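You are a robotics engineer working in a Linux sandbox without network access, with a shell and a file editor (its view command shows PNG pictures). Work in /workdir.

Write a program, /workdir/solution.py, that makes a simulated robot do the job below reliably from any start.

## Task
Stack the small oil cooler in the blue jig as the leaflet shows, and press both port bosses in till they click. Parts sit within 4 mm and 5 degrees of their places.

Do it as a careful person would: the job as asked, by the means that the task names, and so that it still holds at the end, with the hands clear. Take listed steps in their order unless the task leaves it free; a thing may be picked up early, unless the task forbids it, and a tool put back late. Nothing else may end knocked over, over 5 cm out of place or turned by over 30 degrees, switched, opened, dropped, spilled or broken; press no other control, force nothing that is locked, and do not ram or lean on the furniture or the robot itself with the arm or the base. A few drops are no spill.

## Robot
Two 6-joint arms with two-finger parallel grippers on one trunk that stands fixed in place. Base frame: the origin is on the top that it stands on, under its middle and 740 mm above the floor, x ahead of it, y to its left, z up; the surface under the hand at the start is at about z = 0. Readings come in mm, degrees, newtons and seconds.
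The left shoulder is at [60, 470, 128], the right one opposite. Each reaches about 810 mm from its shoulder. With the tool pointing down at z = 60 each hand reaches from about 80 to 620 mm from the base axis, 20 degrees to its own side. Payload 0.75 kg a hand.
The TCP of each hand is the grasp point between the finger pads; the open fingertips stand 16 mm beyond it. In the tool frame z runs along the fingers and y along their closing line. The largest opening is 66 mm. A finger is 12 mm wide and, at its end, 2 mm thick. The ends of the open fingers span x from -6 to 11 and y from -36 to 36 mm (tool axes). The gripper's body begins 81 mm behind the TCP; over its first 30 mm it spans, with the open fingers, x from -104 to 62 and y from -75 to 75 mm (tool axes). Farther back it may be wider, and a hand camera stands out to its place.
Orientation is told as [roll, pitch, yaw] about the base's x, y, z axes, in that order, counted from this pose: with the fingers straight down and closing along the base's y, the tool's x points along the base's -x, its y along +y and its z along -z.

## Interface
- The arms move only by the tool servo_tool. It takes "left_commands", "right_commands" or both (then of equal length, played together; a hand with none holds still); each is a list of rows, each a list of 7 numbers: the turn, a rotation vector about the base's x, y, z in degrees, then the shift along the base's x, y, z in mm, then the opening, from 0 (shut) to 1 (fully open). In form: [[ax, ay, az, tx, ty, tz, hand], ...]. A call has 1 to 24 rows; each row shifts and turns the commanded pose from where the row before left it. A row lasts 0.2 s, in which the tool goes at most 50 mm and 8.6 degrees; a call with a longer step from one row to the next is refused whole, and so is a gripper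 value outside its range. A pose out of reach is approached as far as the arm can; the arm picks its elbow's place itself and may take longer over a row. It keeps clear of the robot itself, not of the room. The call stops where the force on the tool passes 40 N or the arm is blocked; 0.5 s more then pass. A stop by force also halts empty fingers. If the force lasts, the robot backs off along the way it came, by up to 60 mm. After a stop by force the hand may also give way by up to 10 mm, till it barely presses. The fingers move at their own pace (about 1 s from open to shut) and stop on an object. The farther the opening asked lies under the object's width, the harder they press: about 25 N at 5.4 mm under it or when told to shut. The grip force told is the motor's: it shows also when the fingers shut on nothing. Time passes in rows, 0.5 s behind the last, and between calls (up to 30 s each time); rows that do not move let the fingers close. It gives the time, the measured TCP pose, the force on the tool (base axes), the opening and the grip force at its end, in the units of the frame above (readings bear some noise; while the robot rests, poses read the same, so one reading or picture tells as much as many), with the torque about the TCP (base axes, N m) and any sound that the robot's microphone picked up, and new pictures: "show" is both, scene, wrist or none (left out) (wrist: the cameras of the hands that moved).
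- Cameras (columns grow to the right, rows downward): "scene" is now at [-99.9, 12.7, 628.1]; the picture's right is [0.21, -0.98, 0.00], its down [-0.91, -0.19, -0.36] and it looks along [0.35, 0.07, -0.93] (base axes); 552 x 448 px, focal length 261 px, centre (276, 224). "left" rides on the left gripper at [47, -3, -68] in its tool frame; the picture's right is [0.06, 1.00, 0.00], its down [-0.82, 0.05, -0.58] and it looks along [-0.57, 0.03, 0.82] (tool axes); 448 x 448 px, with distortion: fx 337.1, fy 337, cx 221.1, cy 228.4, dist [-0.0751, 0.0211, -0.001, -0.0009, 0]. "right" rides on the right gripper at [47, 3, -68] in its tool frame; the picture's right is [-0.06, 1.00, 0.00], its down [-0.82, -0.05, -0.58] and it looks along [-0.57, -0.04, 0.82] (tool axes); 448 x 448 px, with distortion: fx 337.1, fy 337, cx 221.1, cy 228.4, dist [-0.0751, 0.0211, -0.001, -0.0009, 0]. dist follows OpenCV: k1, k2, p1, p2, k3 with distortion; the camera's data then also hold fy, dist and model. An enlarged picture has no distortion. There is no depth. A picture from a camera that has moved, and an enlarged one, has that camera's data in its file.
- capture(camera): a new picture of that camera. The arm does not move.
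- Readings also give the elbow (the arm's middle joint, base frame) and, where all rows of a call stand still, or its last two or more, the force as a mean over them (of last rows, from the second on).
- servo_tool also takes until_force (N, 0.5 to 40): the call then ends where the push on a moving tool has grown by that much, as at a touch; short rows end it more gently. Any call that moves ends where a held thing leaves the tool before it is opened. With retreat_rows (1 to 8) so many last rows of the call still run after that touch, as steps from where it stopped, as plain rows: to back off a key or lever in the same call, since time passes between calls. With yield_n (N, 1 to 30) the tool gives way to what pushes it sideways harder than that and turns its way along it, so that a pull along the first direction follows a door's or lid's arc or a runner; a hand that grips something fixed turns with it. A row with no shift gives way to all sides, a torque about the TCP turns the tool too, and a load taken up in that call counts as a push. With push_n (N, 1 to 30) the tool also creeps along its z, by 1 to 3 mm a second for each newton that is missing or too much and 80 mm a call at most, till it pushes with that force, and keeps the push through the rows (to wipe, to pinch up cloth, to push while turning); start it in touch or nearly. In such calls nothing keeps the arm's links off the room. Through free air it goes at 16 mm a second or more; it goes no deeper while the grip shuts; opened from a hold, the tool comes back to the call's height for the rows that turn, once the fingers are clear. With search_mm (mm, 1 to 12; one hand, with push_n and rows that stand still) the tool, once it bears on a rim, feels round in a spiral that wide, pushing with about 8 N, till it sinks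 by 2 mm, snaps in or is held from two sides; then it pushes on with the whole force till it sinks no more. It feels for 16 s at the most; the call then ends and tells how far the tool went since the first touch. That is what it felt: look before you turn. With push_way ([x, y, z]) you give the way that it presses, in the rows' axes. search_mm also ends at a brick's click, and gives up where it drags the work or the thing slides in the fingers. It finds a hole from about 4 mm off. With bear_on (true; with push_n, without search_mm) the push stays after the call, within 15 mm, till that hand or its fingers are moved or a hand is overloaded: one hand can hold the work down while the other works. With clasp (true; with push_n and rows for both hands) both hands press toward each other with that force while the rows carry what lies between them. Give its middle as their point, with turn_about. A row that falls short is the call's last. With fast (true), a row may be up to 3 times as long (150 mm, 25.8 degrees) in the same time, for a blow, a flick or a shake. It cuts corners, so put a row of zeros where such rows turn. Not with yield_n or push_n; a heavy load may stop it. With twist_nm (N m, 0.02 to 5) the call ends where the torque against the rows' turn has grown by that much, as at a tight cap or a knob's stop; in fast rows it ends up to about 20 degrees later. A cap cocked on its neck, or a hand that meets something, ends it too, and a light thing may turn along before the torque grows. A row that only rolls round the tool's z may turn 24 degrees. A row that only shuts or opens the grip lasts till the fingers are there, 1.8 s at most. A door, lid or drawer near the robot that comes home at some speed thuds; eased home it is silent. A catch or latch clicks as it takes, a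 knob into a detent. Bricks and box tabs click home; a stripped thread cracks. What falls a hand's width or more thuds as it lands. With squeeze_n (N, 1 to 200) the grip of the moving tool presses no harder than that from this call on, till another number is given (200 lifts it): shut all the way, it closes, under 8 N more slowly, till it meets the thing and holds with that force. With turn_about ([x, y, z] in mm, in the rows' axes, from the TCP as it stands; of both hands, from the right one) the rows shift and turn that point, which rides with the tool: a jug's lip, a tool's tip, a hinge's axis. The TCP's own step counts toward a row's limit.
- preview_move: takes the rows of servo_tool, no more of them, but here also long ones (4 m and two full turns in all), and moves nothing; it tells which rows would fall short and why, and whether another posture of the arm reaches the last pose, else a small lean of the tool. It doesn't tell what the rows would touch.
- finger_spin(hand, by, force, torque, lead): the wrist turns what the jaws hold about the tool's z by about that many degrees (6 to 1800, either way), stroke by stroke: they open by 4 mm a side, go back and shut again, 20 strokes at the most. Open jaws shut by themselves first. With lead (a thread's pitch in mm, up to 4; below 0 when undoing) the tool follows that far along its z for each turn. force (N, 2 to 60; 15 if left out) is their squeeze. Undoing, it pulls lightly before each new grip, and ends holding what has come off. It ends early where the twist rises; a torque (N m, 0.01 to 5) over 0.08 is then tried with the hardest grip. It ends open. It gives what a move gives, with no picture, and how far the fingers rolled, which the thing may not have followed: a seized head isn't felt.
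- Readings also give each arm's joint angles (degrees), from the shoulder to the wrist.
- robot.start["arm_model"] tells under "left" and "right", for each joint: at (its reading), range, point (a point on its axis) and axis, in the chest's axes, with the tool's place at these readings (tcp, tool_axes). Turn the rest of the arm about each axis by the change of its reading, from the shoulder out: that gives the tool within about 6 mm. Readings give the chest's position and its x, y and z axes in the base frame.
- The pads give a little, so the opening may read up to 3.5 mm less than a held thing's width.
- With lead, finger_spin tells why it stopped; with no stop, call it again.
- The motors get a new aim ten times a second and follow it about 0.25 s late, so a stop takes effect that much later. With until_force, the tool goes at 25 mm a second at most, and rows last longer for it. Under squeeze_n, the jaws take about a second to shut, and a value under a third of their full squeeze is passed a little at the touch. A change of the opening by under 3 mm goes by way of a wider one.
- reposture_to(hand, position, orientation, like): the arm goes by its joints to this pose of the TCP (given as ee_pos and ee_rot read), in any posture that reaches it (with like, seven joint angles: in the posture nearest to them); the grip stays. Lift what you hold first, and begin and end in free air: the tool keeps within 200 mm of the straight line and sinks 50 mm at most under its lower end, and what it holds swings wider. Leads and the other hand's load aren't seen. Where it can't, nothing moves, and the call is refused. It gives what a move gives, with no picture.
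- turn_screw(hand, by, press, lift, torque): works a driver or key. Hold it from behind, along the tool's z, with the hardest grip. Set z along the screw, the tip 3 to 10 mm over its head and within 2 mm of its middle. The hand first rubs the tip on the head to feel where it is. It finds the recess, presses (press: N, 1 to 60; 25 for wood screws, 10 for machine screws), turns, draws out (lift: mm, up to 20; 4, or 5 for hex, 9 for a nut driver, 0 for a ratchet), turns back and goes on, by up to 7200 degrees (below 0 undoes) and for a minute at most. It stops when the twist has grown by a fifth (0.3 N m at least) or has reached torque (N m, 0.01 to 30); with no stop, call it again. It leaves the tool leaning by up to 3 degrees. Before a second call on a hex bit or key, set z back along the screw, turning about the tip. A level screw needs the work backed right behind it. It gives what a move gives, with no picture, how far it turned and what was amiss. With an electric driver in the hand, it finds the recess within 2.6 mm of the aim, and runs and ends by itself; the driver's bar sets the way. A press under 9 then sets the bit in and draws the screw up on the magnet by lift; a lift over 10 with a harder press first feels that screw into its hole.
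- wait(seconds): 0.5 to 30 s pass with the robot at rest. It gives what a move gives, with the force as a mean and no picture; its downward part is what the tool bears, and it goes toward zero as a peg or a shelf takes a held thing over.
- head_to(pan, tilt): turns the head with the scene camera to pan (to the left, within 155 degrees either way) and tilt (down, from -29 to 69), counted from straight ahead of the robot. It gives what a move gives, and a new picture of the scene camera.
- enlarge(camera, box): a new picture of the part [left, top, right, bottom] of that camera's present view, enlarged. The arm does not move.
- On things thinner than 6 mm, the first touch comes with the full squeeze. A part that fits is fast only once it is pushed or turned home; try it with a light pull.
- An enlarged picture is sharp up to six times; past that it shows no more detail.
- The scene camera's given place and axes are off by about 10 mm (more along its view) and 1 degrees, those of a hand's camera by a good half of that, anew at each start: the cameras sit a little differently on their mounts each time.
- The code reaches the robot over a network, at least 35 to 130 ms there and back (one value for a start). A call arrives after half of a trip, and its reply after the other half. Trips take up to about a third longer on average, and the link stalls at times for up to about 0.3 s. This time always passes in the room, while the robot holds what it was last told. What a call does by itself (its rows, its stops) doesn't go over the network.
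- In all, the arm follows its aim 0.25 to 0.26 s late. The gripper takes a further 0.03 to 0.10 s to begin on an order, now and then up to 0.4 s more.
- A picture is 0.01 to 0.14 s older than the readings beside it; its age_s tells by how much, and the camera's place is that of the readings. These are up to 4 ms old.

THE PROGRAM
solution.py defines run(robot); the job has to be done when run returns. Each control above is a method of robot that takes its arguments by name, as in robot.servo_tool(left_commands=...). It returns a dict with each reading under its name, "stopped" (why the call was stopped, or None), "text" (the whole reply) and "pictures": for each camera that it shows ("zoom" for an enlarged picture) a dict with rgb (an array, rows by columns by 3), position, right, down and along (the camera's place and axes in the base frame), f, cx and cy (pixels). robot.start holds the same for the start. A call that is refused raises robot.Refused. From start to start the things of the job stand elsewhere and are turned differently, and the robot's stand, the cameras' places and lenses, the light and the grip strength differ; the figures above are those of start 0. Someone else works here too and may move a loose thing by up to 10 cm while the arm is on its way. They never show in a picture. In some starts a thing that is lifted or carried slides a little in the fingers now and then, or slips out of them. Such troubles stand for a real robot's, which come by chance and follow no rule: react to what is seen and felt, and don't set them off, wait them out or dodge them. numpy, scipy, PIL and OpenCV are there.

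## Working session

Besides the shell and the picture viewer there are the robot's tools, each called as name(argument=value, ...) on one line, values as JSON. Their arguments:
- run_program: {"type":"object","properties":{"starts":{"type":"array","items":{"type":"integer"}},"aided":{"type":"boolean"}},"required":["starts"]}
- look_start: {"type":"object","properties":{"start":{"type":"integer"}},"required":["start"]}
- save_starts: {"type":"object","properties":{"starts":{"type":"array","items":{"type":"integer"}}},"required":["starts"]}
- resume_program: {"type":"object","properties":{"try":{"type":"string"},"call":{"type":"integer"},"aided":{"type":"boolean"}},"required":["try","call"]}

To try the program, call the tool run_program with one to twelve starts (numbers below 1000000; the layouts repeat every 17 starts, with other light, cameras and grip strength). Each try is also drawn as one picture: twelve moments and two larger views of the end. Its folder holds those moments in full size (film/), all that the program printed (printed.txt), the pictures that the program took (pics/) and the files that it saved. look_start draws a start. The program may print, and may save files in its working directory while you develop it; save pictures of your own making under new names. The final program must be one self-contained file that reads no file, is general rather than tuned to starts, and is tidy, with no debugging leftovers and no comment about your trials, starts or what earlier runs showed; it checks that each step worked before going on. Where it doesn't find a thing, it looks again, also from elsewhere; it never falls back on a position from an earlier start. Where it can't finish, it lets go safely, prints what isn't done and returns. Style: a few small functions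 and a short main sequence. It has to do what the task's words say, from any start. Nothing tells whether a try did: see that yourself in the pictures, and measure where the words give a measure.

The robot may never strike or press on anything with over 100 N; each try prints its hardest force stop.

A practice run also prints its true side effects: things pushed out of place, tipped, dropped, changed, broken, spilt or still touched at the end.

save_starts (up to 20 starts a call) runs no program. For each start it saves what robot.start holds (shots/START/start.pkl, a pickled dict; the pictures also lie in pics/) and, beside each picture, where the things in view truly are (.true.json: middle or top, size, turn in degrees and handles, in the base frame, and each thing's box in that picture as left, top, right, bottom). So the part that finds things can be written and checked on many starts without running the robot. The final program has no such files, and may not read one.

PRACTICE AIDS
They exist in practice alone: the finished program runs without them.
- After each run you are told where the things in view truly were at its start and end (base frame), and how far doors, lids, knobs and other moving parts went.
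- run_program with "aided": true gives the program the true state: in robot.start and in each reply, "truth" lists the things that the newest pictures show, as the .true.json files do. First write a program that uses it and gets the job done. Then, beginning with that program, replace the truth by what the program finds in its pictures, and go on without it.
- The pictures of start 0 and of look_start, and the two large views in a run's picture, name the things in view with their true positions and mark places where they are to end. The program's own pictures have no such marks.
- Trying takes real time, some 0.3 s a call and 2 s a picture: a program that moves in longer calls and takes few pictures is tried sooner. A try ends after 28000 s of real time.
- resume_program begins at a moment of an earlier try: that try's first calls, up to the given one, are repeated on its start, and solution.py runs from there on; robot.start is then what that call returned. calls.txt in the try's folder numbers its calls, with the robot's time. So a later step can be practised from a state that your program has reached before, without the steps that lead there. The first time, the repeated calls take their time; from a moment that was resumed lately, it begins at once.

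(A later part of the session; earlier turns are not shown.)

run_program(starts=[166,167,168,169,170,171,172,173,174,175,176,177])

```text
start 166: the program ran to its end; ended at 1058 s after 798 calls; force stops 0; side effects: none; picture: runs/056_start166/film.png
truly, at the start (base frame, mm): lower tank middle [47.0, 171.0, 15.0], turned -78.0 degrees; flat tube middle [174.0, 221.0, 64.0], turned -60.0 degrees; flat tube middle [189.0, 195.0, 64.0], turned -60.0 degrees; flat tube middle [204.0, 169.0, 64.0], turned -60.0 degrees; flat tube middle [219.0, 143.0, 64.0], turned -60.0 degrees; flat tube middle [234.0, 117.0, 64.0], turned -60.0 degrees; flat tube middle [249.0, 91.0, 64.0], turned -60.0 degrees; side plate middle [160.0, 245.0, 64.0], turned -60.0 degrees; side plate middle [265.0, 63.0, 64.0], turned -60.0 degrees; fin strip middle [224.0, -254.0, 46.0], turned -85.0 degrees; fin strip middle [227.0, -284.0, 46.0], turned -85.0 degrees; fin strip middle [229.0, -314.0, 46.0], turned -85.0 degrees; fin strip middle [232.0, -343.0, 46.0], turned -85.0 degrees; fin strip middle [234.0, -373.0, 46.0], turned -85.0 degrees; fin strip middle [237.0, -403.0, 46.0], turned -85.0 degrees; fin strip middle [240.0, -433.0, 46.0], turned -85.0 degrees
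truly, at the end (base frame, mm): lower tank middle [120.0, -50.0, 25.0], turned -90.0 degrees; flat tube middle [120.0, -78.0, 76.0], turned -90.0 degrees; flat tube middle [120.0, -59.0, 76.0], turned -90.0 degrees; flat tube middle [119.0, -2.0, 76.0], turned -90.0 degrees; flat tube middle [119.0, -21.0, 76.0], turned -90.0 degrees; flat tube middle [119.0, -40.0, 76.0], turned -90.0 degrees; flat tube middle [120.0, -97.0, 76.0], turned -90.0 degrees; side plate middle [120.0, 15.0, 76.0], turned -90.0 degrees; side plate middle [119.0, -114.0, 76.0], turned -90.0 degrees; fin strip middle [119.0, 8.0, 80.0], turned -90.0 degrees; fin strip middle [120.0, -12.0, 80.0], turned -90.0 degrees; fin strip middle [120.0, -31.0, 80.0], turned -90.0 degrees; fin strip middle [119.0, -50.0, 80.0], turned -90.0 degrees; fin strip middle [119.0, -68.0, 80.0], turned -90.0 degrees; fin strip middle [119.0, -87.0, 80.0], turned -90.0 degrees; fin strip middle [119.0, -107.0, 80.0], turned -90.0 degrees
The cooler is stacked, and both bosses have clicked in.

start 167: the program ran to its end; ended at 1014 s after 737 calls; force stops 0; side effects: none; picture: runs/056_start167/film.png
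truly, at the start (base frame, mm): lower tank middle [119.0, 310.0, 15.0], turned 74.0 degrees; flat tube middle [306.0, 195.0, 64.0], turned -91.0 degrees; flat tube middle [305.0, 165.0, 64.0], turned -91.0 degrees; flat tube middle [304.0, 135.0, 64.0], turned -91.0 degrees; flat tube middle [304.0, 105.0, 64.0], turned -91.0 degrees; flat tube middle [303.0, 75.0, 64.0], turned -91.0 degrees; flat tube middle [302.0, 45.0, 64.0], turned -91.0 degrees; side plate middle [307.0, 223.0, 64.0], turned -91.0 degrees; side plate middle [301.0, 13.0, 64.0], turned -91.0 degrees; fin strip middle [245.0, -290.0, 46.0], turned -90.0 degrees; fin strip middle [245.0, -320.0, 46.0], turned -90.0 degrees; fin strip middle [245.0, -350.0, 46.0], turned -90.0 degrees; fin strip middle [245.0, -380.0, 46.0], turned -90.0 degrees; fin strip middle [245.0, -410.0, 46.0], turned -90.0 degrees; fin strip middle [245.0, -440.0, 46.0], turned -90.0 degrees; fin strip middle [245.0, -470.0, 46.0], turned -90.0 degrees
truly, at the end (base frame, mm): lower tank middle [170.0, -99.0, 25.0], turned -90.0 degrees; flat tube middle [170.0, -109.0, 76.0], turned -90.0 degrees; flat tube middle [170.0, -90.0, 76.0], turned -90.0 degrees; flat tube middle [170.0, -52.0, 76.0], turned -90.0 degrees; flat tube middle [170.0, -71.0, 76.0], turned -90.0 degrees; flat tube middle [170.0, -128.0, 76.0], turned -90.0 degrees; flat tube middle [170.0, -147.0, 76.0], turned -90.0 degrees; side plate middle [170.0, -35.0, 76.0], turned -90.0 degrees; side plate middle [170.0, -164.0, 76.0], turned -90.0 degrees; fin strip middle [174.0, -42.0, 80.0], turned -90.0 degrees; fin strip middle [171.0, -61.0, 80.0], turned -90.0 degrees; fin strip middle [169.0, -80.0, 80.0], turned -90.0 degrees; fin strip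 middle [170.0, -99.0, 80.0], turned -90.0 degrees; fin strip middle [170.0, -118.0, 80.0], turned -90.0 degrees; fin strip middle [170.0, -138.0, 80.0], turned -90.0 degrees; fin strip middle [170.0, -157.0, 80.0], turned 90.0 degrees
The cooler is stacked, and both bosses have clicked in.

start 168: the program ran to its end; ended at 1130 s after 764 calls; force stops 0; side effects: none; picture: runs/056_start168/film.png
truly, at the start (base frame, mm): lower tank middle [93.0, 170.0, 15.0], turned -146.0 degrees; flat tube middle [301.0, 382.0, 64.0], turned -86.0 degrees; flat tube middle [303.0, 352.0, 64.0], turned -86.0 degrees; flat tube middle [305.0, 322.0, 64.0], turned -86.0 degrees; flat tube middle [307.0, 292.0, 64.0], turned -86.0 degrees; flat tube middle [309.0, 262.0, 64.0], turned -86.0 degrees; flat tube middle [311.0, 232.0, 64.0], turned -86.0 degrees; side plate middle [299.0, 409.0, 64.0], turned -86.0 degrees; side plate middle [313.0, 200.0, 64.0], turned -86.0 degrees; fin strip middle [267.0, -176.0, 46.0], turned -77.0 degrees; fin strip middle [274.0, -206.0, 46.0], turned -77.0 degrees; fin strip middle [280.0, -235.0, 46.0], turned -77.0 degrees; fin strip middle [287.0, -264.0, 46.0], turned -77.0 degrees; fin strip middle [293.0, -293.0, 46.0], turned -77.0 degrees; fin strip middle [300.0, -323.0, 46.0], turned -77.0 degrees; fin strip middle [306.0, -352.0, 46.0], turned -77.0 degrees
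truly, at the end (base frame, mm): lower tank middle [170.0, 0.0, 25.0], turned -90.0 degrees; flat tube middle [169.0, 47.0, 76.0], turned -90.0 degrees; flat tube middle [170.0, 28.0, 76.0], turned -90.0 degrees; flat tube middle [169.0, 9.0, 76.0], turned -90.0 degrees; flat tube middle [169.0, -10.0, 76.0], turned -90.0 degrees; flat tube middle [170.0, -29.0, 76.0], turned -90.0 degrees; flat tube middle [170.0, -48.0, 76.0], turned -90.0 degrees; side plate middle [170.0, -65.0, 76.0], turned -90.0 degrees; fin strip middle [170.0, 58.0, 80.0], turned 90.0 degrees; fin strip middle [168.0, 38.0, 80.0], turned -90.0 degrees; fin strip middle [169.0, 19.0, 80.0], turned -90.0 degrees; fin strip middle [169.0, 0.0, 80.0], turned -90.0 degrees; fin strip middle [170.0, -19.0, 80.0], turned -90.0 degrees; fin strip middle [169.0, -38.0, 80.0], turned -90.0 degrees; fin strip middle [169.0, -57.0, 80.0], turned -90.0 degrees; header plate middle [169.0, 0.0, 127.0], turned 90.0 degrees
Trying again: the left hand does not see the boss 2 where it was.
The cooler is stacked, and both bosses have clicked in.

start 169: the program ran to its end; ended at 1058 s after 759 calls; force stops 0; side effects: none; picture: runs/056_start169/film.png
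truly, at the start (base frame, mm): lower tank middle [77.0, 314.0, 15.0], turned -45.0 degrees; flat tube middle [237.0, 316.0, 64.0], turned -95.0 degrees; flat tube middle [234.0, 286.0, 64.0], turned -95.0 degrees; flat tube middle [231.0, 256.0, 64.0], turned -95.0 degrees; flat tube middle [229.0, 226.0, 64.0], turned -95.0 degrees; flat tube middle [226.0, 196.0, 64.0], turned -95.0 degrees; flat tube middle [223.0, 166.0, 64.0], turned -95.0 degrees; side plate middle [239.0, 344.0, 64.0], turned -95.0 degrees; side plate middle [220.0, 134.0, 64.0], turned -95.0 degrees; fin strip middle [304.0, -136.0, 46.0], turned -106.0 degrees; fin strip middle [295.0, -165.0, 46.0], turned -106.0 degrees; fin strip middle [287.0, -194.0, 46.0], turned -106.0 degrees; fin strip middle [278.0, -223.0, 46.0], turned -106.0 degrees; fin strip middle [270.0, -251.0, 46.0], turned -106.0 degrees; fin strip middle [261.0, -280.0, 46.0], turned -106.0 degrees; fin strip middle [253.0, -309.0, 46.0], turned -106.0 degrees
truly, at the end (base frame, mm): lower tank middle [170.0, -50.0, 25.0], turned 90.0 degrees; flat tube middle [170.0, -79.0, 76.0], turned -90.0 degrees; flat tube middle [170.0, -60.0, 76.0], turned -90.0 degrees; flat tube middle [170.0, -3.0, 76.0], turned -90.0 degrees; flat tube middle [170.0, -22.0, 76.0], turned -90.0 degrees; flat tube middle [170.0, -41.0, 76.0], turned -90.0 degrees; flat tube middle [170.0, -98.0, 76.0], turned -90.0 degrees; side plate middle [170.0, 14.0, 76.0], turned -90.0 degrees; side plate middle [170.0, -115.0, 76.0], turned -90.0 degrees; fin strip middle [170.0, 7.0, 80.0], turned -90.0 degrees; fin strip middle [170.0, -12.0, 80.0], turned -90.0 degrees; fin strip middle [170.0, -31.0, 80.0], turned -90.0 degrees; fin strip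 middle [171.0, -50.0, 80.0], turned -90.0 degrees; fin strip middle [169.0, -69.0, 80.0], turned -90.0 degrees; fin strip middle [169.0, -88.0, 80.0], turned -90.0 degrees; fin strip middle [169.0, -107.0, 80.0], turned -90.0 degrees
Trying again: the right hand gets no view of the boss 1.
Trying again: the right hand gets no view of the boss 1.
The cooler is stacked, and both bosses have clicked in.

start 170: the program ran to its end; ended at 997 s after 890 calls; force stops 0; side effects: none; picture: runs/056_start170/film.png
truly, at the start (base frame, mm): lower tank middle [97.0, 307.0, 15.0], turned 78.0 degrees; flat tube middle [250.0, 270.0, 64.0], turned -75.0 degrees; flat tube middle [258.0, 241.0, 64.0], turned -75.0 degrees; flat tube middle [266.0, 212.0, 64.0], turned -75.0 degrees; flat tube middle [274.0, 183.0, 64.0], turned -75.0 degrees; flat tube middle [281.0, 154.0, 64.0], turned -75.0 degrees; flat tube middle [289.0, 125.0, 64.0], turned -75.0 degrees; side plate middle [243.0, 297.0, 64.0], turned -75.0 degrees; side plate middle [297.0, 94.0, 64.0], turned -75.0 degrees; fin strip middle [293.0, -88.0, 46.0], turned -90.0 degrees; fin strip middle [293.0, -118.0, 46.0], turned -90.0 degrees; fin strip middle [293.0, -148.0, 46.0], turned -90.0 degrees; fin strip middle [293.0, -178.0, 46.0], turned -90.0 degrees; fin strip middle [293.0, -208.0, 46.0], turned -90.0 degrees; fin strip middle [293.0, -238.0, 46.0], turned -90.0 degrees; fin strip middle [293.0, -268.0, 46.0], turned -90.0 degrees
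truly, at the end (base frame, mm): lower tank middle [170.0, 0.0, 25.0], turned 90.0 degrees; flat tube middle [170.0, 47.0, 76.0], turned -90.0 degrees; flat tube middle [170.0, 28.0, 76.0], turned -90.0 degrees; flat tube middle [170.0, 9.0, 76.0], turned -91.0 degrees; flat tube middle [170.0, -10.0, 76.0], turned -90.0 degrees; flat tube middle [170.0, -29.0, 76.0], turned -90.0 degrees; flat tube middle [170.0, -48.0, 76.0], turned -90.0 degrees; side plate middle [169.0, -65.0, 76.0], turned -90.0 degrees; fin strip middle [171.0, 38.0, 80.0], turned -90.0 degrees; fin strip middle [171.0, 19.0, 80.0], turned -90.0 degrees; fin strip middle [170.0, 0.0, 80.0], turned -90.0 degrees; fin strip middle [170.0, -19.0, 80.0], turned -90.0 degrees; fin strip middle [170.0, -38.0, 80.0], turned -90.0 degrees; fin strip middle [170.0, -58.0, 80.0], turned -90.0 degrees; fin strip middle [170.0, 57.0, 80.0], turned -90.0 degrees; header plate middle [170.0, 0.0, 127.0], turned 90.0 degrees
The cooler is stacked, and both bosses have clicked in.

start 171: the program ran to its end; ended at 1081 s after 832 calls; force stops 0; side effects: none; picture: runs/056_start171/film.png
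truly, at the start (base frame, mm): lower tank middle [185.0, 330.0, 15.0], turned 83.0 degrees; flat tube middle [315.0, 312.0, 64.0], turned -97.0 degrees; flat tube middle [311.0, 282.0, 64.0], turned -97.0 degrees; flat tube middle [308.0, 252.0, 64.0], turned -97.0 degrees; flat tube middle [304.0, 223.0, 64.0], turned -97.0 degrees; flat tube middle [301.0, 193.0, 64.0], turned -97.0 degrees; flat tube middle [298.0, 163.0, 64.0], turned -97.0 degrees; side plate middle [318.0, 340.0, 64.0], turned -97.0 degrees; side plate middle [294.0, 131.0, 64.0], turned -97.0 degrees; fin strip middle [312.0, -209.0, 46.0], turned -92.0 degrees; fin strip middle [311.0, -239.0, 46.0], turned -92.0 degrees; fin strip middle [310.0, -269.0, 46.0], turned -92.0 degrees; fin strip middle [308.0, -299.0, 46.0], turned -92.0 degrees; fin strip middle [307.0, -329.0, 46.0], turned -92.0 degrees; fin strip middle [306.0, -359.0, 46.0], turned -92.0 degrees; fin strip middle [305.0, -389.0, 46.0], turned -92.0 degrees
truly, at the end (base frame, mm): lower tank middle [170.0, 0.0, 25.0], turned -90.0 degrees; flat tube middle [170.0, 28.0, 76.0], turned -90.0 degrees; flat tube middle [170.0, 9.0, 76.0], turned -90.0 degrees; flat tube middle [170.0, -10.0, 76.0], turned -90.0 degrees; flat tube middle [170.0, -29.0, 76.0], turned -90.0 degrees; flat tube middle [169.0, -48.0, 76.0], turned -90.0 degrees; side plate middle [170.0, -65.0, 76.0], turned -90.0 degrees; fin strip middle [169.0, 57.0, 80.0], turned 90.0 degrees; fin strip middle [169.0, 37.0, 80.0], turned -90.0 degrees; fin strip middle [169.0, 19.0, 80.0], turned -90.0 degrees; fin strip middle [170.0, 0.0, 80.0], turned -90.0 degrees; fin strip middle [170.0, -20.0, 80.0], turned -90.0 degrees; fin strip middle [169.0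, -39.0, 80.0], turned -90.0 degrees; fin strip middle [169.0, -58.0, 80.0], turned -90.0 degrees; header plate middle [170.0, 0.0, 127.0], turned 90.0 degrees; upper tank middle [170.0, 0.0, 144.0], turned 90.0 degrees
The cooler is stacked, and both bosses have clicked in.

start 172: the program ran to its end; ended at 1159 s after 824 calls; force stops 0; side effects: none; picture: runs/056_start172/film.png
truly, at the start (base frame, mm): lower tank middle [13.0, 155.0, 15.0], turned 177.0 degrees; flat tube middle [160.0, 310.0, 64.0], turned -90.0 degrees; flat tube middle [160.0, 280.0, 64.0], turned -90.0 degrees; flat tube middle [160.0, 250.0, 64.0], turned -90.0 degrees; flat tube middle [160.0, 220.0, 64.0], turned -90.0 degrees; flat tube middle [161.0, 190.0, 64.0], turned -90.0 degrees; flat tube middle [161.0, 160.0, 64.0], turned -90.0 degrees; side plate middle [160.0, 338.0, 64.0], turned -90.0 degrees; side plate middle [161.0, 128.0, 64.0], turned -90.0 degrees; fin strip middle [215.0, -284.0, 46.0], turned -93.0 degrees; fin strip middle [214.0, -314.0, 46.0], turned -93.0 degrees; fin strip middle [212.0, -344.0, 46.0], turned -93.0 degrees; fin strip middle [210.0, -374.0, 46.0], turned -93.0 degrees; fin strip middle [209.0, -404.0, 46.0], turned -93.0 degrees; fin strip middle [207.0, -434.0, 46.0], turned -93.0 degrees; fin strip middle [206.0, -464.0, 46.0], turned -93.0 degrees
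truly, at the end (base frame, mm): lower tank middle [120.0, -50.0, 25.0], turned -90.0 degrees; flat tube middle [120.0, -3.0, 76.0], turned -89.0 degrees; flat tube middle [120.0, -22.0, 76.0], turned -90.0 degrees; flat tube middle [120.0, -41.0, 76.0], turned -89.0 degrees; flat tube middle [120.0, -60.0, 76.0], turned -90.0 degrees; flat tube middle [120.0, -79.0, 76.0], turned -90.0 degrees; flat tube middle [120.0, -98.0, 76.0], turned -90.0 degrees; side plate middle [119.0, 15.0, 76.0], turned -89.0 degrees; side plate middle [121.0, -115.0, 76.0], turned -90.0 degrees; fin strip middle [119.0, 7.0, 80.0], turned -89.0 degrees; fin strip middle [120.0, -12.0, 80.0], turned -89.0 degrees; fin strip middle [120.0, -31.0, 80.0], turned -89.0 degrees; fin strip middle [121.0, -50.0, 80.0], turned -89.0 degrees; fin strip middle [120.0, -69.0, 80.0], turned 90.0 degrees; fin strip middle [120.0, -88.0, 80.0], turned 90.0 degrees; fin strip middle [117.0, -107.0, 80.0], turned 90.0 degrees
The cooler is stacked, and both bosses have clicked in.

start 173: the program ran to its end; ended at 1099 s after 804 calls; force stops 0; side effects: none; picture: runs/056_start173/film.png
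truly, at the start (base frame, mm): lower tank middle [56.0, 172.0, 15.0], turned -119.0 degrees; flat tube middle [261.0, 309.0, 64.0], turned -81.0 degrees; flat tube middle [265.0, 280.0, 64.0], turned -81.0 degrees; flat tube middle [270.0, 250.0, 64.0], turned -81.0 degrees; flat tube middle [275.0, 221.0, 64.0], turned -81.0 degrees; flat tube middle [280.0, 191.0, 64.0], turned -81.0 degrees; flat tube middle [284.0, 161.0, 64.0], turned -81.0 degrees; side plate middle [256.0, 337.0, 64.0], turned -81.0 degrees; side plate middle [289.0, 130.0, 64.0], turned -81.0 degrees; fin strip middle [248.0, -191.0, 46.0], turned -88.0 degrees; fin strip middle [249.0, -221.0, 46.0], turned -88.0 degrees; fin strip middle [250.0, -251.0, 46.0], turned -88.0 degrees; fin strip middle [251.0, -281.0, 46.0], turned -88.0 degrees; fin strip middle [252.0, -311.0, 46.0], turned -88.0 degrees; fin strip middle [253.0, -341.0, 46.0], turned -88.0 degrees; fin strip middle [255.0, -371.0, 46.0], turned -88.0 degrees
truly, at the end (base frame, mm): lower tank middle [170.0, -1.0, 25.0], turned -90.0 degrees; flat tube middle [170.0, 47.0, 76.0], turned -90.0 degrees; flat tube middle [170.0, 28.0, 76.0], turned -90.0 degrees; flat tube middle [170.0, 9.0, 76.0], turned -90.0 degrees; flat tube middle [170.0, -10.0, 76.0], turned -90.0 degrees; flat tube middle [170.0, -29.0, 76.0], turned -90.0 degrees; flat tube middle [170.0, -48.0, 76.0], turned -90.0 degrees; side plate middle [170.0, -65.0, 76.0], turned -90.0 degrees; fin strip middle [171.0, 57.0, 80.0], turned 90.0 degrees; fin strip middle [170.0, 37.0, 80.0], turned -90.0 degrees; fin strip middle [170.0, 18.0, 80.0], turned -90.0 degrees; fin strip middle [170.0, -1.0, 80.0], turned -90.0 degrees; fin strip middle [169.0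, -20.0, 80.0], turned -90.0 degrees; fin strip middle [170.0, -38.0, 80.0], turned -91.0 degrees; fin strip middle [169.0, -57.0, 80.0], turned -90.0 degrees; header plate middle [170.0, 0.0, 127.0], turned 90.0 degrees
The cooler is stacked, and both bosses have clicked in.

start 174: the program ran to its end; ended at 1076 s after 726 calls; force stops 0; side effects: none; picture: runs/056_start174/film.png
truly, at the start (base frame, mm): lower tank middle [47.0, 275.0, 15.0], turned -92.0 degrees; flat tube middle [214.0, 340.0, 64.0], turned -93.0 degrees; flat tube middle [212.0, 310.0, 64.0], turned -93.0 degrees; flat tube middle [211.0, 280.0, 64.0], turned -93.0 degrees; flat tube middle [209.0, 250.0, 64.0], turned -93.0 degrees; flat tube middle [208.0, 220.0, 64.0], turned -93.0 degrees; flat tube middle [207.0, 190.0, 64.0], turned -93.0 degrees; side plate middle [215.0, 368.0, 64.0], turned -93.0 degrees; side plate middle [205.0, 158.0, 64.0], turned -93.0 degrees; fin strip middle [178.0, -243.0, 46.0], turned -78.0 degrees; fin strip middle [185.0, -272.0, 46.0], turned -78.0 degrees; fin strip middle [191.0, -301.0, 46.0], turned -78.0 degrees; fin strip middle [197.0, -331.0, 46.0], turned -78.0 degrees; fin strip middle [204.0, -360.0, 46.0], turned -78.0 degrees; fin strip middle [210.0, -389.0, 46.0], turned -78.0 degrees; fin strip middle [217.0, -419.0, 46.0], turned -78.0 degrees
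truly, at the end (base frame, mm): lower tank middle [120.0, -50.0, 25.0], turned -90.0 degrees; flat tube middle [120.0, -79.0, 76.0], turned -90.0 degrees; flat tube middle [120.0, -60.0, 76.0], turned -90.0 degrees; flat tube middle [120.0, -3.0, 76.0], turned -90.0 degrees; flat tube middle [120.0, -22.0, 76.0], turned -90.0 degrees; flat tube middle [120.0, -41.0, 76.0], turned -90.0 degrees; flat tube middle [120.0, -98.0, 76.0], turned -90.0 degrees; side plate middle [120.0, 14.0, 76.0], turned 90.0 degrees; side plate middle [120.0, -115.0, 76.0], turned -90.0 degrees; fin strip middle [119.0, 7.0, 80.0], turned -90.0 degrees; fin strip middle [119.0, -13.0, 80.0], turned -90.0 degrees; fin strip middle [120.0, -31.0, 80.0], turned -90.0 degrees; fin strip middle [119.0, -50.0, 80.0], turned -90.0 degrees; fin strip middle [119.0, -69.0, 80.0], turned 90.0 degrees; fin strip middle [118.0, -108.0, 80.0], turned -90.0 degrees; fin strip middle [119.0, -88.0, 80.0], turned 90.0 degrees
The cooler is stacked, and both bosses have clicked in.

start 175: the program ran to its end; ended at 1060 s after 773 calls; force stops 0; side effects: none; picture: runs/056_start175/film.png
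truly, at the start (base frame, mm): lower tank middle [19.0, 176.0, 15.0], turned -94.0 degrees; flat tube middle [245.0, 346.0, 64.0], turned -90.0 degrees; flat tube middle [245.0, 316.0, 64.0], turned -90.0 degrees; flat tube middle [245.0, 286.0, 64.0], turned -90.0 degrees; flat tube middle [245.0, 256.0, 64.0], turned -90.0 degrees; flat tube middle [245.0, 226.0, 64.0], turned -90.0 degrees; flat tube middle [245.0, 196.0, 64.0], turned -90.0 degrees; side plate middle [246.0, 374.0, 64.0], turned -90.0 degrees; side plate middle [245.0, 164.0, 64.0], turned -90.0 degrees; fin strip middle [244.0, -212.0, 46.0], turned -70.0 degrees; fin strip middle [254.0, -240.0, 46.0], turned -70.0 degrees; fin strip middle [264.0, -268.0, 46.0], turned -70.0 degrees; fin strip middle [275.0, -296.0, 46.0], turned -70.0 degrees; fin strip middle [285.0, -324.0, 46.0], turned -70.0 degrees; fin strip middle [296.0, -352.0, 46.0], turned -70.0 degrees; fin strip middle [306.0, -380.0, 46.0], turned -70.0 degrees
truly, at the end (base frame, mm): lower tank middle [170.0, -1.0, 25.0], turned -90.0 degrees; flat tube middle [170.0, 28.0, 76.0], turned -90.0 degrees; flat tube middle [170.0, 9.0, 76.0], turned -90.0 degrees; flat tube middle [170.0, -10.0, 76.0], turned -90.0 degrees; flat tube middle [170.0, -29.0, 76.0], turned -90.0 degrees; flat tube middle [170.0, -48.0, 76.0], turned -90.0 degrees; side plate middle [170.0, -65.0, 76.0], turned -90.0 degrees; fin strip middle [170.0, 38.0, 80.0], turned -90.0 degrees; fin strip middle [169.0, 18.0, 80.0], turned -90.0 degrees; fin strip middle [171.0, -1.0, 80.0], turned -90.0 degrees; fin strip middle [169.0, -20.0, 80.0], turned -90.0 degrees; fin strip middle [170.0, -39.0, 80.0], turned -90.0 degrees; fin strip middle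 [169.0, -58.0, 80.0], turned -90.0 degrees; fin strip middle [171.0, 57.0, 80.0], turned -90.0 degrees; header plate middle [170.0, 0.0, 127.0], turned -90.0 degrees; upper tank middle [170.0, 0.0, 144.0], turned -90.0 degrees
The cooler is stacked, and both bosses have clicked in.

start 176: the program ran to its end; ended at 1046 s after 737 calls; force stops 0; side effects: none; picture: runs/056_start176/film.png
truly, at the start (base frame, mm): lower tank middle [85.0, 286.0, 15.0], turned -84.0 degrees; flat tube middle [249.0, 332.0, 64.0], turned -103.0 degrees; flat tube middle [243.0, 303.0, 64.0], turned -103.0 degrees; flat tube middle [236.0, 274.0, 64.0], turned -103.0 degrees; flat tube middle [229.0, 244.0, 64.0], turned -103.0 degrees; flat tube middle [223.0, 215.0, 64.0], turned -103.0 degrees; flat tube middle [216.0, 186.0, 64.0], turned -103.0 degrees; side plate middle [255.0, 359.0, 64.0], turned -103.0 degrees; side plate middle [209.0, 155.0, 64.0], turned -103.0 degrees; fin strip middle [227.0, -201.0, 46.0], turned -98.0 degrees; fin strip middle [223.0, -230.0, 46.0], turned -98.0 degrees; fin strip middle [219.0, -260.0, 46.0], turned -98.0 degrees; fin strip middle [215.0, -290.0, 46.0], turned -98.0 degrees; fin strip middle [211.0, -320.0, 46.0], turned -98.0 degrees; fin strip middle [207.0, -349.0, 46.0], turned -98.0 degrees; fin strip middle [203.0, -379.0, 46.0], turned -98.0 degrees
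truly, at the end (base frame, mm): lower tank middle [120.0, -51.0, 25.0], turned -90.0 degrees; flat tube middle [120.0, -79.0, 76.0], turned -90.0 degrees; flat tube middle [120.0, -60.0, 76.0], turned -90.0 degrees; flat tube middle [119.0, -3.0, 76.0], turned -90.0 degrees; flat tube middle [119.0, -22.0, 76.0], turned -90.0 degrees; flat tube middle [119.0, -41.0, 76.0], turned -90.0 degrees; flat tube middle [120.0, -98.0, 76.0], turned -90.0 degrees; side plate middle [119.0, 14.0, 76.0], turned -90.0 degrees; side plate middle [120.0, -115.0, 76.0], turned -90.0 degrees; fin strip middle [118.0, 6.0, 80.0], turned -90.0 degrees; fin strip middle [120.0, -13.0, 80.0], turned -90.0 degrees; fin strip middle [121.0, -32.0, 80.0], turned -90.0 degrees; fin strip middle [119.0, -51.0, 80.0], turned -90.0 degrees; fin strip middle [119.0, -70.0, 80.0], turned -90.0 degrees; fin strip middle [119.0, -89.0, 80.0], turned -90.0 degrees; fin strip middle [119.0, -108.0, 80.0], turned -90.0 degrees
The cooler is stacked, and both bosses have clicked in.

start 177: the program ran to its end; ended at 1046 s after 740 calls; force stops 0; side effects: none; picture: runs/056_start177/film.png
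truly, at the start (base frame, mm): lower tank middle [16.0, 249.0, 15.0], turned -105.0 degrees; flat tube middle [241.0, 416.0, 64.0], turned -85.0 degrees; flat tube middle [244.0, 386.0, 64.0], turned -85.0 degrees; flat tube middle [247.0, 356.0, 64.0], turned -85.0 degrees; flat tube middle [250.0, 326.0, 64.0], turned -85.0 degrees; flat tube middle [252.0, 296.0, 64.0], turned -85.0 degrees; flat tube middle [255.0, 266.0, 64.0], turned -85.0 degrees; side plate middle [239.0, 442.0, 64.0], turned -85.0 degrees; side plate middle [258.0, 235.0, 64.0], turned -85.0 degrees; fin strip middle [299.0, -74.0, 46.0], turned -98.0 degrees; fin strip middle [294.0, -103.0, 46.0], turned -98.0 degrees; fin strip middle [290.0, -133.0, 46.0], turned -98.0 degrees; fin strip middle [286.0, -163.0, 46.0], turned -98.0 degrees; fin strip middle [282.0, -192.0, 46.0], turned -98.0 degrees; fin strip middle [277.0, -222.0, 46.0], turned -98.0 degrees; fin strip middle [273.0, -252.0, 46.0], turned -98.0 degrees
truly, at the end (base frame, mm): lower tank middle [170.0, 49.0, 25.0], turned -90.0 degrees; flat tube middle [169.0, 78.0, 76.0], turned -90.0 degrees; flat tube middle [170.0, 40.0, 76.0], turned -90.0 degrees; flat tube middle [169.0, 21.0, 76.0], turned -90.0 degrees; flat tube middle [170.0, 2.0, 76.0], turned -90.0 degrees; side plate middle [169.0, -15.0, 76.0], turned -90.0 degrees; fin strip middle [169.0, 106.0, 80.0], turned -90.0 degrees; fin strip middle [169.0, 69.0, 80.0], turned -90.0 degrees; fin strip middle [169.0, 49.0, 80.0], turned -90.0 degrees; fin strip middle [170.0, 31.0, 80.0], turned -90.0 degrees; fin strip middle [169.0, 12.0, 80.0], turned -90.0 degrees; fin strip middle [169.0, -7.0, 80.0], turned -90.0 degrees; fin strip middle [170.0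, 87.0, 80.0], turned 90.0 degrees; header plate middle [169.0, 49.0, 127.0], turned 90.0 degrees; upper tank middle [169.0, 49.0, 144.0], turned -90.0 degrees; port boss middle [169.0, 1.0, 166.0], turned -127.0 degrees
The cooler is stacked, and both bosses have clicked in.
```

```bash
cd /workdir; for s in $(seq 166 177); do echo -n "$s: "; grep -E 'stagger|pinched' runs/056_start$s/log.txt | awk '{printf "%s ", ($2=="pinched"?"P":$3)}'; echo; done; grep -v 'scan\|see_held' runs/056_start167/log.txt | cut -c1-190 | awk '/checkpoint 9/,/checkpoint 11/'; grep -v 'scan\|see_held' runs/056_start172/log.txt | cut -c1-190 | awk '/checkpoint 15/,/checkpoint 16/'
```

```text
166: 0.5 0.0 0.5 0.5 1.0 1.0 0.5 
167: -3.0 0.0 1.5 1.0 1.0 0.5 0.5 
168: 0.0 1.0 1.0 0.0 0.0 0.0 0.5 
169: 0.5 0.5 0.5 0.5 1.0 0.5 2.0 
170: 0.0 -0.5 -1.0 0.0 0.5 0.0 0.0 
171: -1.0 0.5 0.5 -0.5 0.0 1.5 2.0 
172: 1.5 1.5 1.5 1.0 1.0 2.0 -4.0 P 2.5 
173: 0.5 1.0 0.0 1.0 0.5 -0.5 1.0 
174: 1.0 1.0 0.5 1.5 1.5 2.0 3.0 
175: -0.5 0.5 1.5 -0.5 1.5 1.0 2.0 
176: 0.0 -1.0 -0.5 0.5 0.5 0.5 1.0 
177: -1.0 -1.0 1.0 0.5 0.0 0.5 1.0 
335 checkpoint 9
337 == fin strip 7 right 0.0 [ 0.  0. 73.] 0 180 152.0
343   fit130 visit 0.91 [-6.2 -6.   3.4 -1.1  1.5 -1. ] 
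343   fit131 fit_group 0.85 [ 0.   0.2  0.4 -0.2  0.5  0. ] [0.2 0.3 0.8 0.4 0.5 0.2]
347   fit132 fit_group 0.81 [-0.1  2.7 -0.5  0.1  0.1  0.1] [0.3 0.3 1.1 0.5 0.7 0.7]
350 gripped t 508.1 gap 34.8 F [1.0, 1.3, 2.1] fix [ 0.1 -6.5  0.1] [ 4.  -0.5  4.5] 
351 lifted t 511.0 gap 34.8 F [-1.1, -2.0, -3.5] fix [ 0.1 -6.5  0.1] [ 4.  -0.5  4.5] 
354 over t 515.3 gap 34.8 F [-0.7, -4.2, -2.3] err [ 2.7  0.8 -3.6 -0.1  0.1 -0.6] fix [-5.9  1.3  3. ] [ 1.8 -0.6  5.4] 
359   fit136 fit_group 0.66 [ 3.3  0.5  1.3 -2.4  0.4 -1.3] [0.3 0.4 1.6 0.3 0.3 0.6]
359 first t 518.0 gap 34.8 F [0.7, 4.2, 1.8] err [-3.3 -0.8 -1.6  2.2 -0.3  1.7] fix [ 6.  -3.8  1.5] [ 4.1 -0.4  4.4] 
362   fit138 fit_group 0.68 [ 0.3  0.3  0.1 -0.1  0.   0. ] [0.2 0.3 0.9 0.2 0.3 0.3]
362 hover t 520.5 gap 34.8 F [1.1, 1.3, 1.3] err [-0.9 -0.8  0.8  0.  -0.   0. ] fix [ 7.  -4.2  1.5] [ 4.3 -0.4  4.4] 
363 lowered 80 t 523.0 gap 34.8 F [-0.3, 0.4, -0.1] err [-0.6  0.3 79.5 -0.2  0.2 -0.3] fix [ 7.  -4.2  1.5] [ 4.3 -0.4  4.4] 
364 lowered 20 t 525.8 gap 34.8 F [0.0, 2.9, 11.9] err [ 2.6 -0.5 27.1 -0.3 -1.   0.1] fix [ 7.  -4.2  1.5] [ 4.3 -0.4  4.4] 
364 eased t 525.8 gap 34.8 F [0.0, 2.9, 11.9] err [ 2.6 -0.5 27.1 -0.3 -1.   0.1] fix [ 7.  -4.2  1.5] [ 4.3 -0.4  4.4] 
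369   fit139 shows 0.93 [ 0.8 -2.7  0.1  0.1  0.2 -0. ] [1.2 0.8 0.5 0.5 0.9 0.9]
369 fin strip 7 placed 1 [ 0.8 -2.7  0.1  0.1  0.2 -0. ]
370 stagger -3.0
370 checkpoint 10
372 == fin strip 6 right 0.0 [ 0.  0. 73.] 0 180 152.0
376   fit140 fit_group 0.82 [-0.2 -0.7  0.1  0.   0.2 -0. ] [0.3 0.3 0.8 0.4 0.4 0.5]
380 gripped t 545.0 gap 34.8 F [0.3, 1.1, -0.4] fix [-0.7 -7.2  0.1] [ 4.2 -0.7  4.4] 
381 lifted t 548.1 gap 34.8 F [1.7, -0.5, -0.5] fix [-0.7 -7.2  0.1] [ 4.2 -0.7  4.4] 
384 over t 552.6 gap 34.8 F [-0.5, -5.8, -3.2] err [-1.4  0.5  1.   0.2  0.1 -0.2] fix [ 7.  -4.2  1.5] [ 4.3 -0.4  4.4] 
388   fit144 fit_group 0.72 [-0.4 -1.2 -0.2  0.2 -0.2  0.3] [0.3 0.4 1.7 0.3 0.4 0.6]
388 first t 554.4 gap 34.8 F [-1.1, -4.0, -2.4] err [ 1.3  1.4 -0.9 -0.4  0.2 -0.3] fix [ 4.8 -2.7  1.6] [ 4.  -0.2  4.8] 
393   fit146 fit_group 0.7 [ 0.3  0.2  0.1  0.   0.  -0. ] [0.2 0.3 0.9 0.2 0.3 0.3]
393 hover t 559.5 gap 34.8 F [0.2, 1.0, -1.1] err [ 0.1 -0.1  0.7 -0.1 -0.2  0.1] fix [ 4.7 -3.1  1.5] [ 4.  -0.2  4.7] 
394 lowered 80 t 562.0 gap 34.8 F [0.9, 0.6, 0.2] err [ 0.1 -0.4 80.3 -0.1 -0.1  0.2] fix [ 4.7 -3.1  1.5] [ 4.  -0.2  4.7] 
395 lowered 20 t 564.9 gap 34.8 F [-1.0, 0.5, 0.9] err [-0.6  0.4 21.1 -0.  -0.2 -0.1] fix [ 4.7 -3.1  1.5] [ 4.  -0.2  4.7] 
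396 lowered -2 t 567.1 gap 34.8 F [0.2, 1.2, 5.6] err [-0.3 -1.3  0.9 -0.4 -0.3  0.1] fix [ 4.7 -3.1  1.5] [ 4.  -0.2  4.7] 
397 lowered 4 t 568.9 gap 34.8 F [-1.3, -4.6, -2.2] err [-0.8 -0.5  3.8 -0.2 -0.1  0. ] fix [ 4.7 -3.1  1.5] [ 4.  -0.2  4.7] 
397 eased t 568.9 gap 34.8 F [-1.3, -4.6, -2.2] err [-0.8 -0.5  3.8 -0.2 -0.1  0. ] fix [ 4.7 -3.1  1.5] [ 4.  -0.2  4.7] 
402   fit147 shows 0.91 [ 0.  -0.2  0.   0.  -0.1 -0.1] [0.7 0.8 0.5 0.5 0.6 0.9]
402 fin strip 6 placed 1 [ 0.  -0.2  0.   0.  -0.1 -0.1]
403 stagger 0.0
403 checkpoint 11
594 checkpoint 15
621 == fin strip 1 right 30.0 [ 0.  0. 73.] 0 180 152.0
626   fit189 fit_group 0.7 [ 0.   0.  -2.2  0.1 -0.1  0.1] [1.3 0.5 1.3 0.7 0.8 1.6]
631 gripped t 884.2 gap 34.9 F [0.8, 1.1, 0.7] fix [ -4.7 -11.3   4.2] [ 3.8 -2.5 -1.9] 
632 lifted t 887.2 gap 34.9 F [-1.4, 0.5, -2.0] fix [ -4.7 -11.3   4.2] [ 3.8 -2.5 -1.9] 
637 over t 899.3 gap 34.9 F [1.4, 4.3, 3.4] err [ 0.8 -2.2  2.6 -0.  -0.2  0.1] fix [-0.1  0.3  2.5] [ 2.3 -1.  -1.6] 
641   fit197 fit_group 0.92 [-0.   0.3 -0.1  0.1  0.1  0.1] [2.9 1.9 2.4 0.8 0.9 1. ]
641 first t 901.6 gap 34.9 F [1.5, 2.7, 2.9] err [-0.1  1.  -1.1  0.2  0.2 -0.1] fix [-0.3  0.   2.5] [ 2.2 -1.1 -1.5] 
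645   fit200 fit_group 0.9 [-0.1  0.1 -0.   0.   0.   0. ] [1.1 0.8 0.9 0.3 0.3 0.3]
645 hover t 905.7 gap 34.9 F [1.1, 3.1, 1.2] err [ 0.2 -0.2 -0.6 -0.   0.1  0.1] fix [-0.3 -0.1  2.5] [ 2.2 -1.2 -1.5] 
646 lowered 80 t 908.4 gap 34.9 F [-0.8, -2.3, -1.4] err [-0.9  0.1 80.3 -0.1 -0.1  0. ] fix [-0.3 -0.1  2.5] [ 2.2 -1.2 -1.5] 
647 lowered 20 t 911.4 gap 34.9 F [-0.6, 1.1, 2.5] err [-0.1  3.  23.4  0.2 -0.3  0.7] fix [-0.3 -0.1  2.5] [ 2.2 -1.2 -1.5] 
650 lowered -2 t 916.6 gap 34.9 F [-1.4, -4.7, 22.3] err [11.8 -3.4 21.  -1.2 -3.9  0.6] fix [-0.3 -0.1  2.5] [ 2.2 -1.2 -1.5] 
650 eased t 916.6 gap 34.9 F [-1.4, -4.7, 22.3] err [11.8 -3.4 21.  -1.2 -3.9  0.6] fix [-0.3 -0.1  2.5] [ 2.2 -1.2 -1.5] 
655   fit201 shows 0.8 [-0.4 -3.2  0.1  0.1 -0.2 -0. ] [0.9 0.8 0.5 0.5 0.7 0.9]
655 fin strip 1 placed 1 [-0.4 -3.2  0.1  0.1 -0.2 -0. ]
656 stagger -4.0
661 pinched t 934.4 gap 35.3 F [0.3, 2.6, -0.2] fix [-0.3 -0.1  2.5] [ 2.2 -1.2 -1.5] 
666 stagger 2.5
666 checkpoint 16
```

```bash
cd /workdir; sed -n 138,230p src/h_plan.py; grep -v 'scan\|see_held\|stances' runs/056_start169/log.txt | cut -c1-190 | awk '/checkpoint 18/,/ALL DONE/' | grep -E '==|trouble|recovered|checkpoint'; grep -c "gets no view" runs/0[45]*/log.txt | grep -v ':0'
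```

```text
def reachable(hand, high, low, margin):
    """Whether the robot would take the hand to a station, with some margin to all sides."""
    shifts = margin * np.array([(1, 0), (0, 1), (-1, 0), (0, -1)])
    around = [posture(hand, pose(*shift, -margin / 3) @ hand.tool_at(low)) for shift in shifts]
    if any(q is None for q in around):
        return False
    aims = [hand.forward(q)[0] for q in sweep([hand.joints, folded(hand.joints), folded(high), high], 30)[-16:]]
    return robot_allows(hand, aims + [pose(*shift) @ aims[-1] for shift in shifts] + [hand.forward(q)[0] for q in around])


def choose(bench, hands, things, seat, entry):
    """Picks one of some like parts, and the hand and the grasp by which it gets to a seat; None if there is no way.

    A seat with no entry is a spot on the table, for which awkward grasps will do as well.
    """
    shape, near = things[0].shape, [t for t in bench.group(bench.jig) if t not in things]
    height = max([t.pose[2, 3] + t.shape.size[2] for t in near] + [seat[2, 3]]) + 18
    grips, pitches, leans = GRIPS[shape], PITCHES, LEANS
    if not entry:
        grips = grips + [(x, grips[0][1]) for x in (-42, 42, -62, 62) if shape is not BOSS]
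        height, pitches, leans = seat[2, 3] + lift_for(things[0]), pitches + (50, -30), leans + (-12, 12)
        pitches = TIPPED_PITCHES if is_tipped(things[0].pose) else pitches
    elif shape is BOSS:
        pitches = [pitch for pitch in pitches if pitch > -20]       # held so, it would tip as it is pressed
    flip = pose(*RING, ry=180) @ pose(*-RING) if things[0].pose[2, 2] < -0.9 else HERE
    marks, solids, ways = moved(bench.jig.pose, bench.outline(bench.jig).edges), bench.solids(*things), []
    for hand, pitch, (rank, (x, z)) in itertools.product(hands, pitches, enumerate(grips)):
        grasp = flip @ pose(x, 0, z, ry=-pitch) @ DOWN @ pose(*-PAD)
        hand.work_at(bench.jig)
        ends = stations(hand, shape, seat, grasp, height - seat[2, 3], solids)
        if entry:
            ends = sorted(end._replace(cost=end.cost + 45 * blindness(
                hand, shape, seat @ pose(z=entry + 4, rz=end.turn), grasp, marks, solids)) for end in ends)
        for thing in things if ends else []:
            hand.work_at(thing.rack or thing)
            starts = stations(hand, shape, thing.pose, grasp, lift_for(thing), bench.solids(thing), leans, not thing.rack)
            failures = sum((way.hand is hand) * (0.5 + (way.pitch == pitch)) for way in thing.tried)
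            cost = abs(pitch - 4) * 0.6 + 4 * rank + 5 * hand.parked + 5 * failures ** 2
            ways += [(cost + a.cost + b.cost + risk, margin, a, b, Way(thing, hand, grasp, pitch, a.lean, b.turn, height))
                     for a in starts[:8] for b in ends[:4] for margin, risk in MARGINS]
    verdicts = {}
    for _, margin, start, end, way in sorted(ways, key=lambda way: way[0]):
        for station in end, start:
            if (id(station), margin) not in verdicts:
                verdicts[id(station), margin] = reachable(way.hand, station.high, station.low, margin)
            if not verdicts[id(station), margin]:
                break
        else:
            way.thing.local = way.thing.local @ pose(rz=start.turn)
            return way
    return None
659 checkpoint 18
661 == boss 1 right 30.0 [ 0.  0. 17.] 0 340 177.99573233840323
661 !! trouble the right hand gets no view of the boss 1
670 recovered [array([ 14.6, 179.5,  -0. ]), array([353.9, 295.5,  -0.2])]
672 == boss 1 right 30.0 [ 0.  0. 17.] 0 340 177.99573233840323
672 !! trouble the right hand gets no view of the boss 1
677 recovered [array([ 14.6, 179.5,  -0. ]), array([353.9, 295.5,  -0.2])]
679 == boss 2 left 20.0 [ 0.  0. 17.] 0 200 177.99573233840323
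715 checkpoint 19
717 == boss 1 left 0.0 [ 0.  0. 17.] 0 200 195.99573233840317
runs/040_start59/log.txt:1
runs/040_start67/log.txt:1
runs/042_start84/log.txt:1
runs/044_start101/log.txt:1
runs/046_start110/log.txt:1
runs/047_start118/log.txt:1
runs/047_start127/log.txt:1
runs/053_start144/log.txt:1
runs/053_start152/log.txt:1
runs/056_start169/log.txt:2
```

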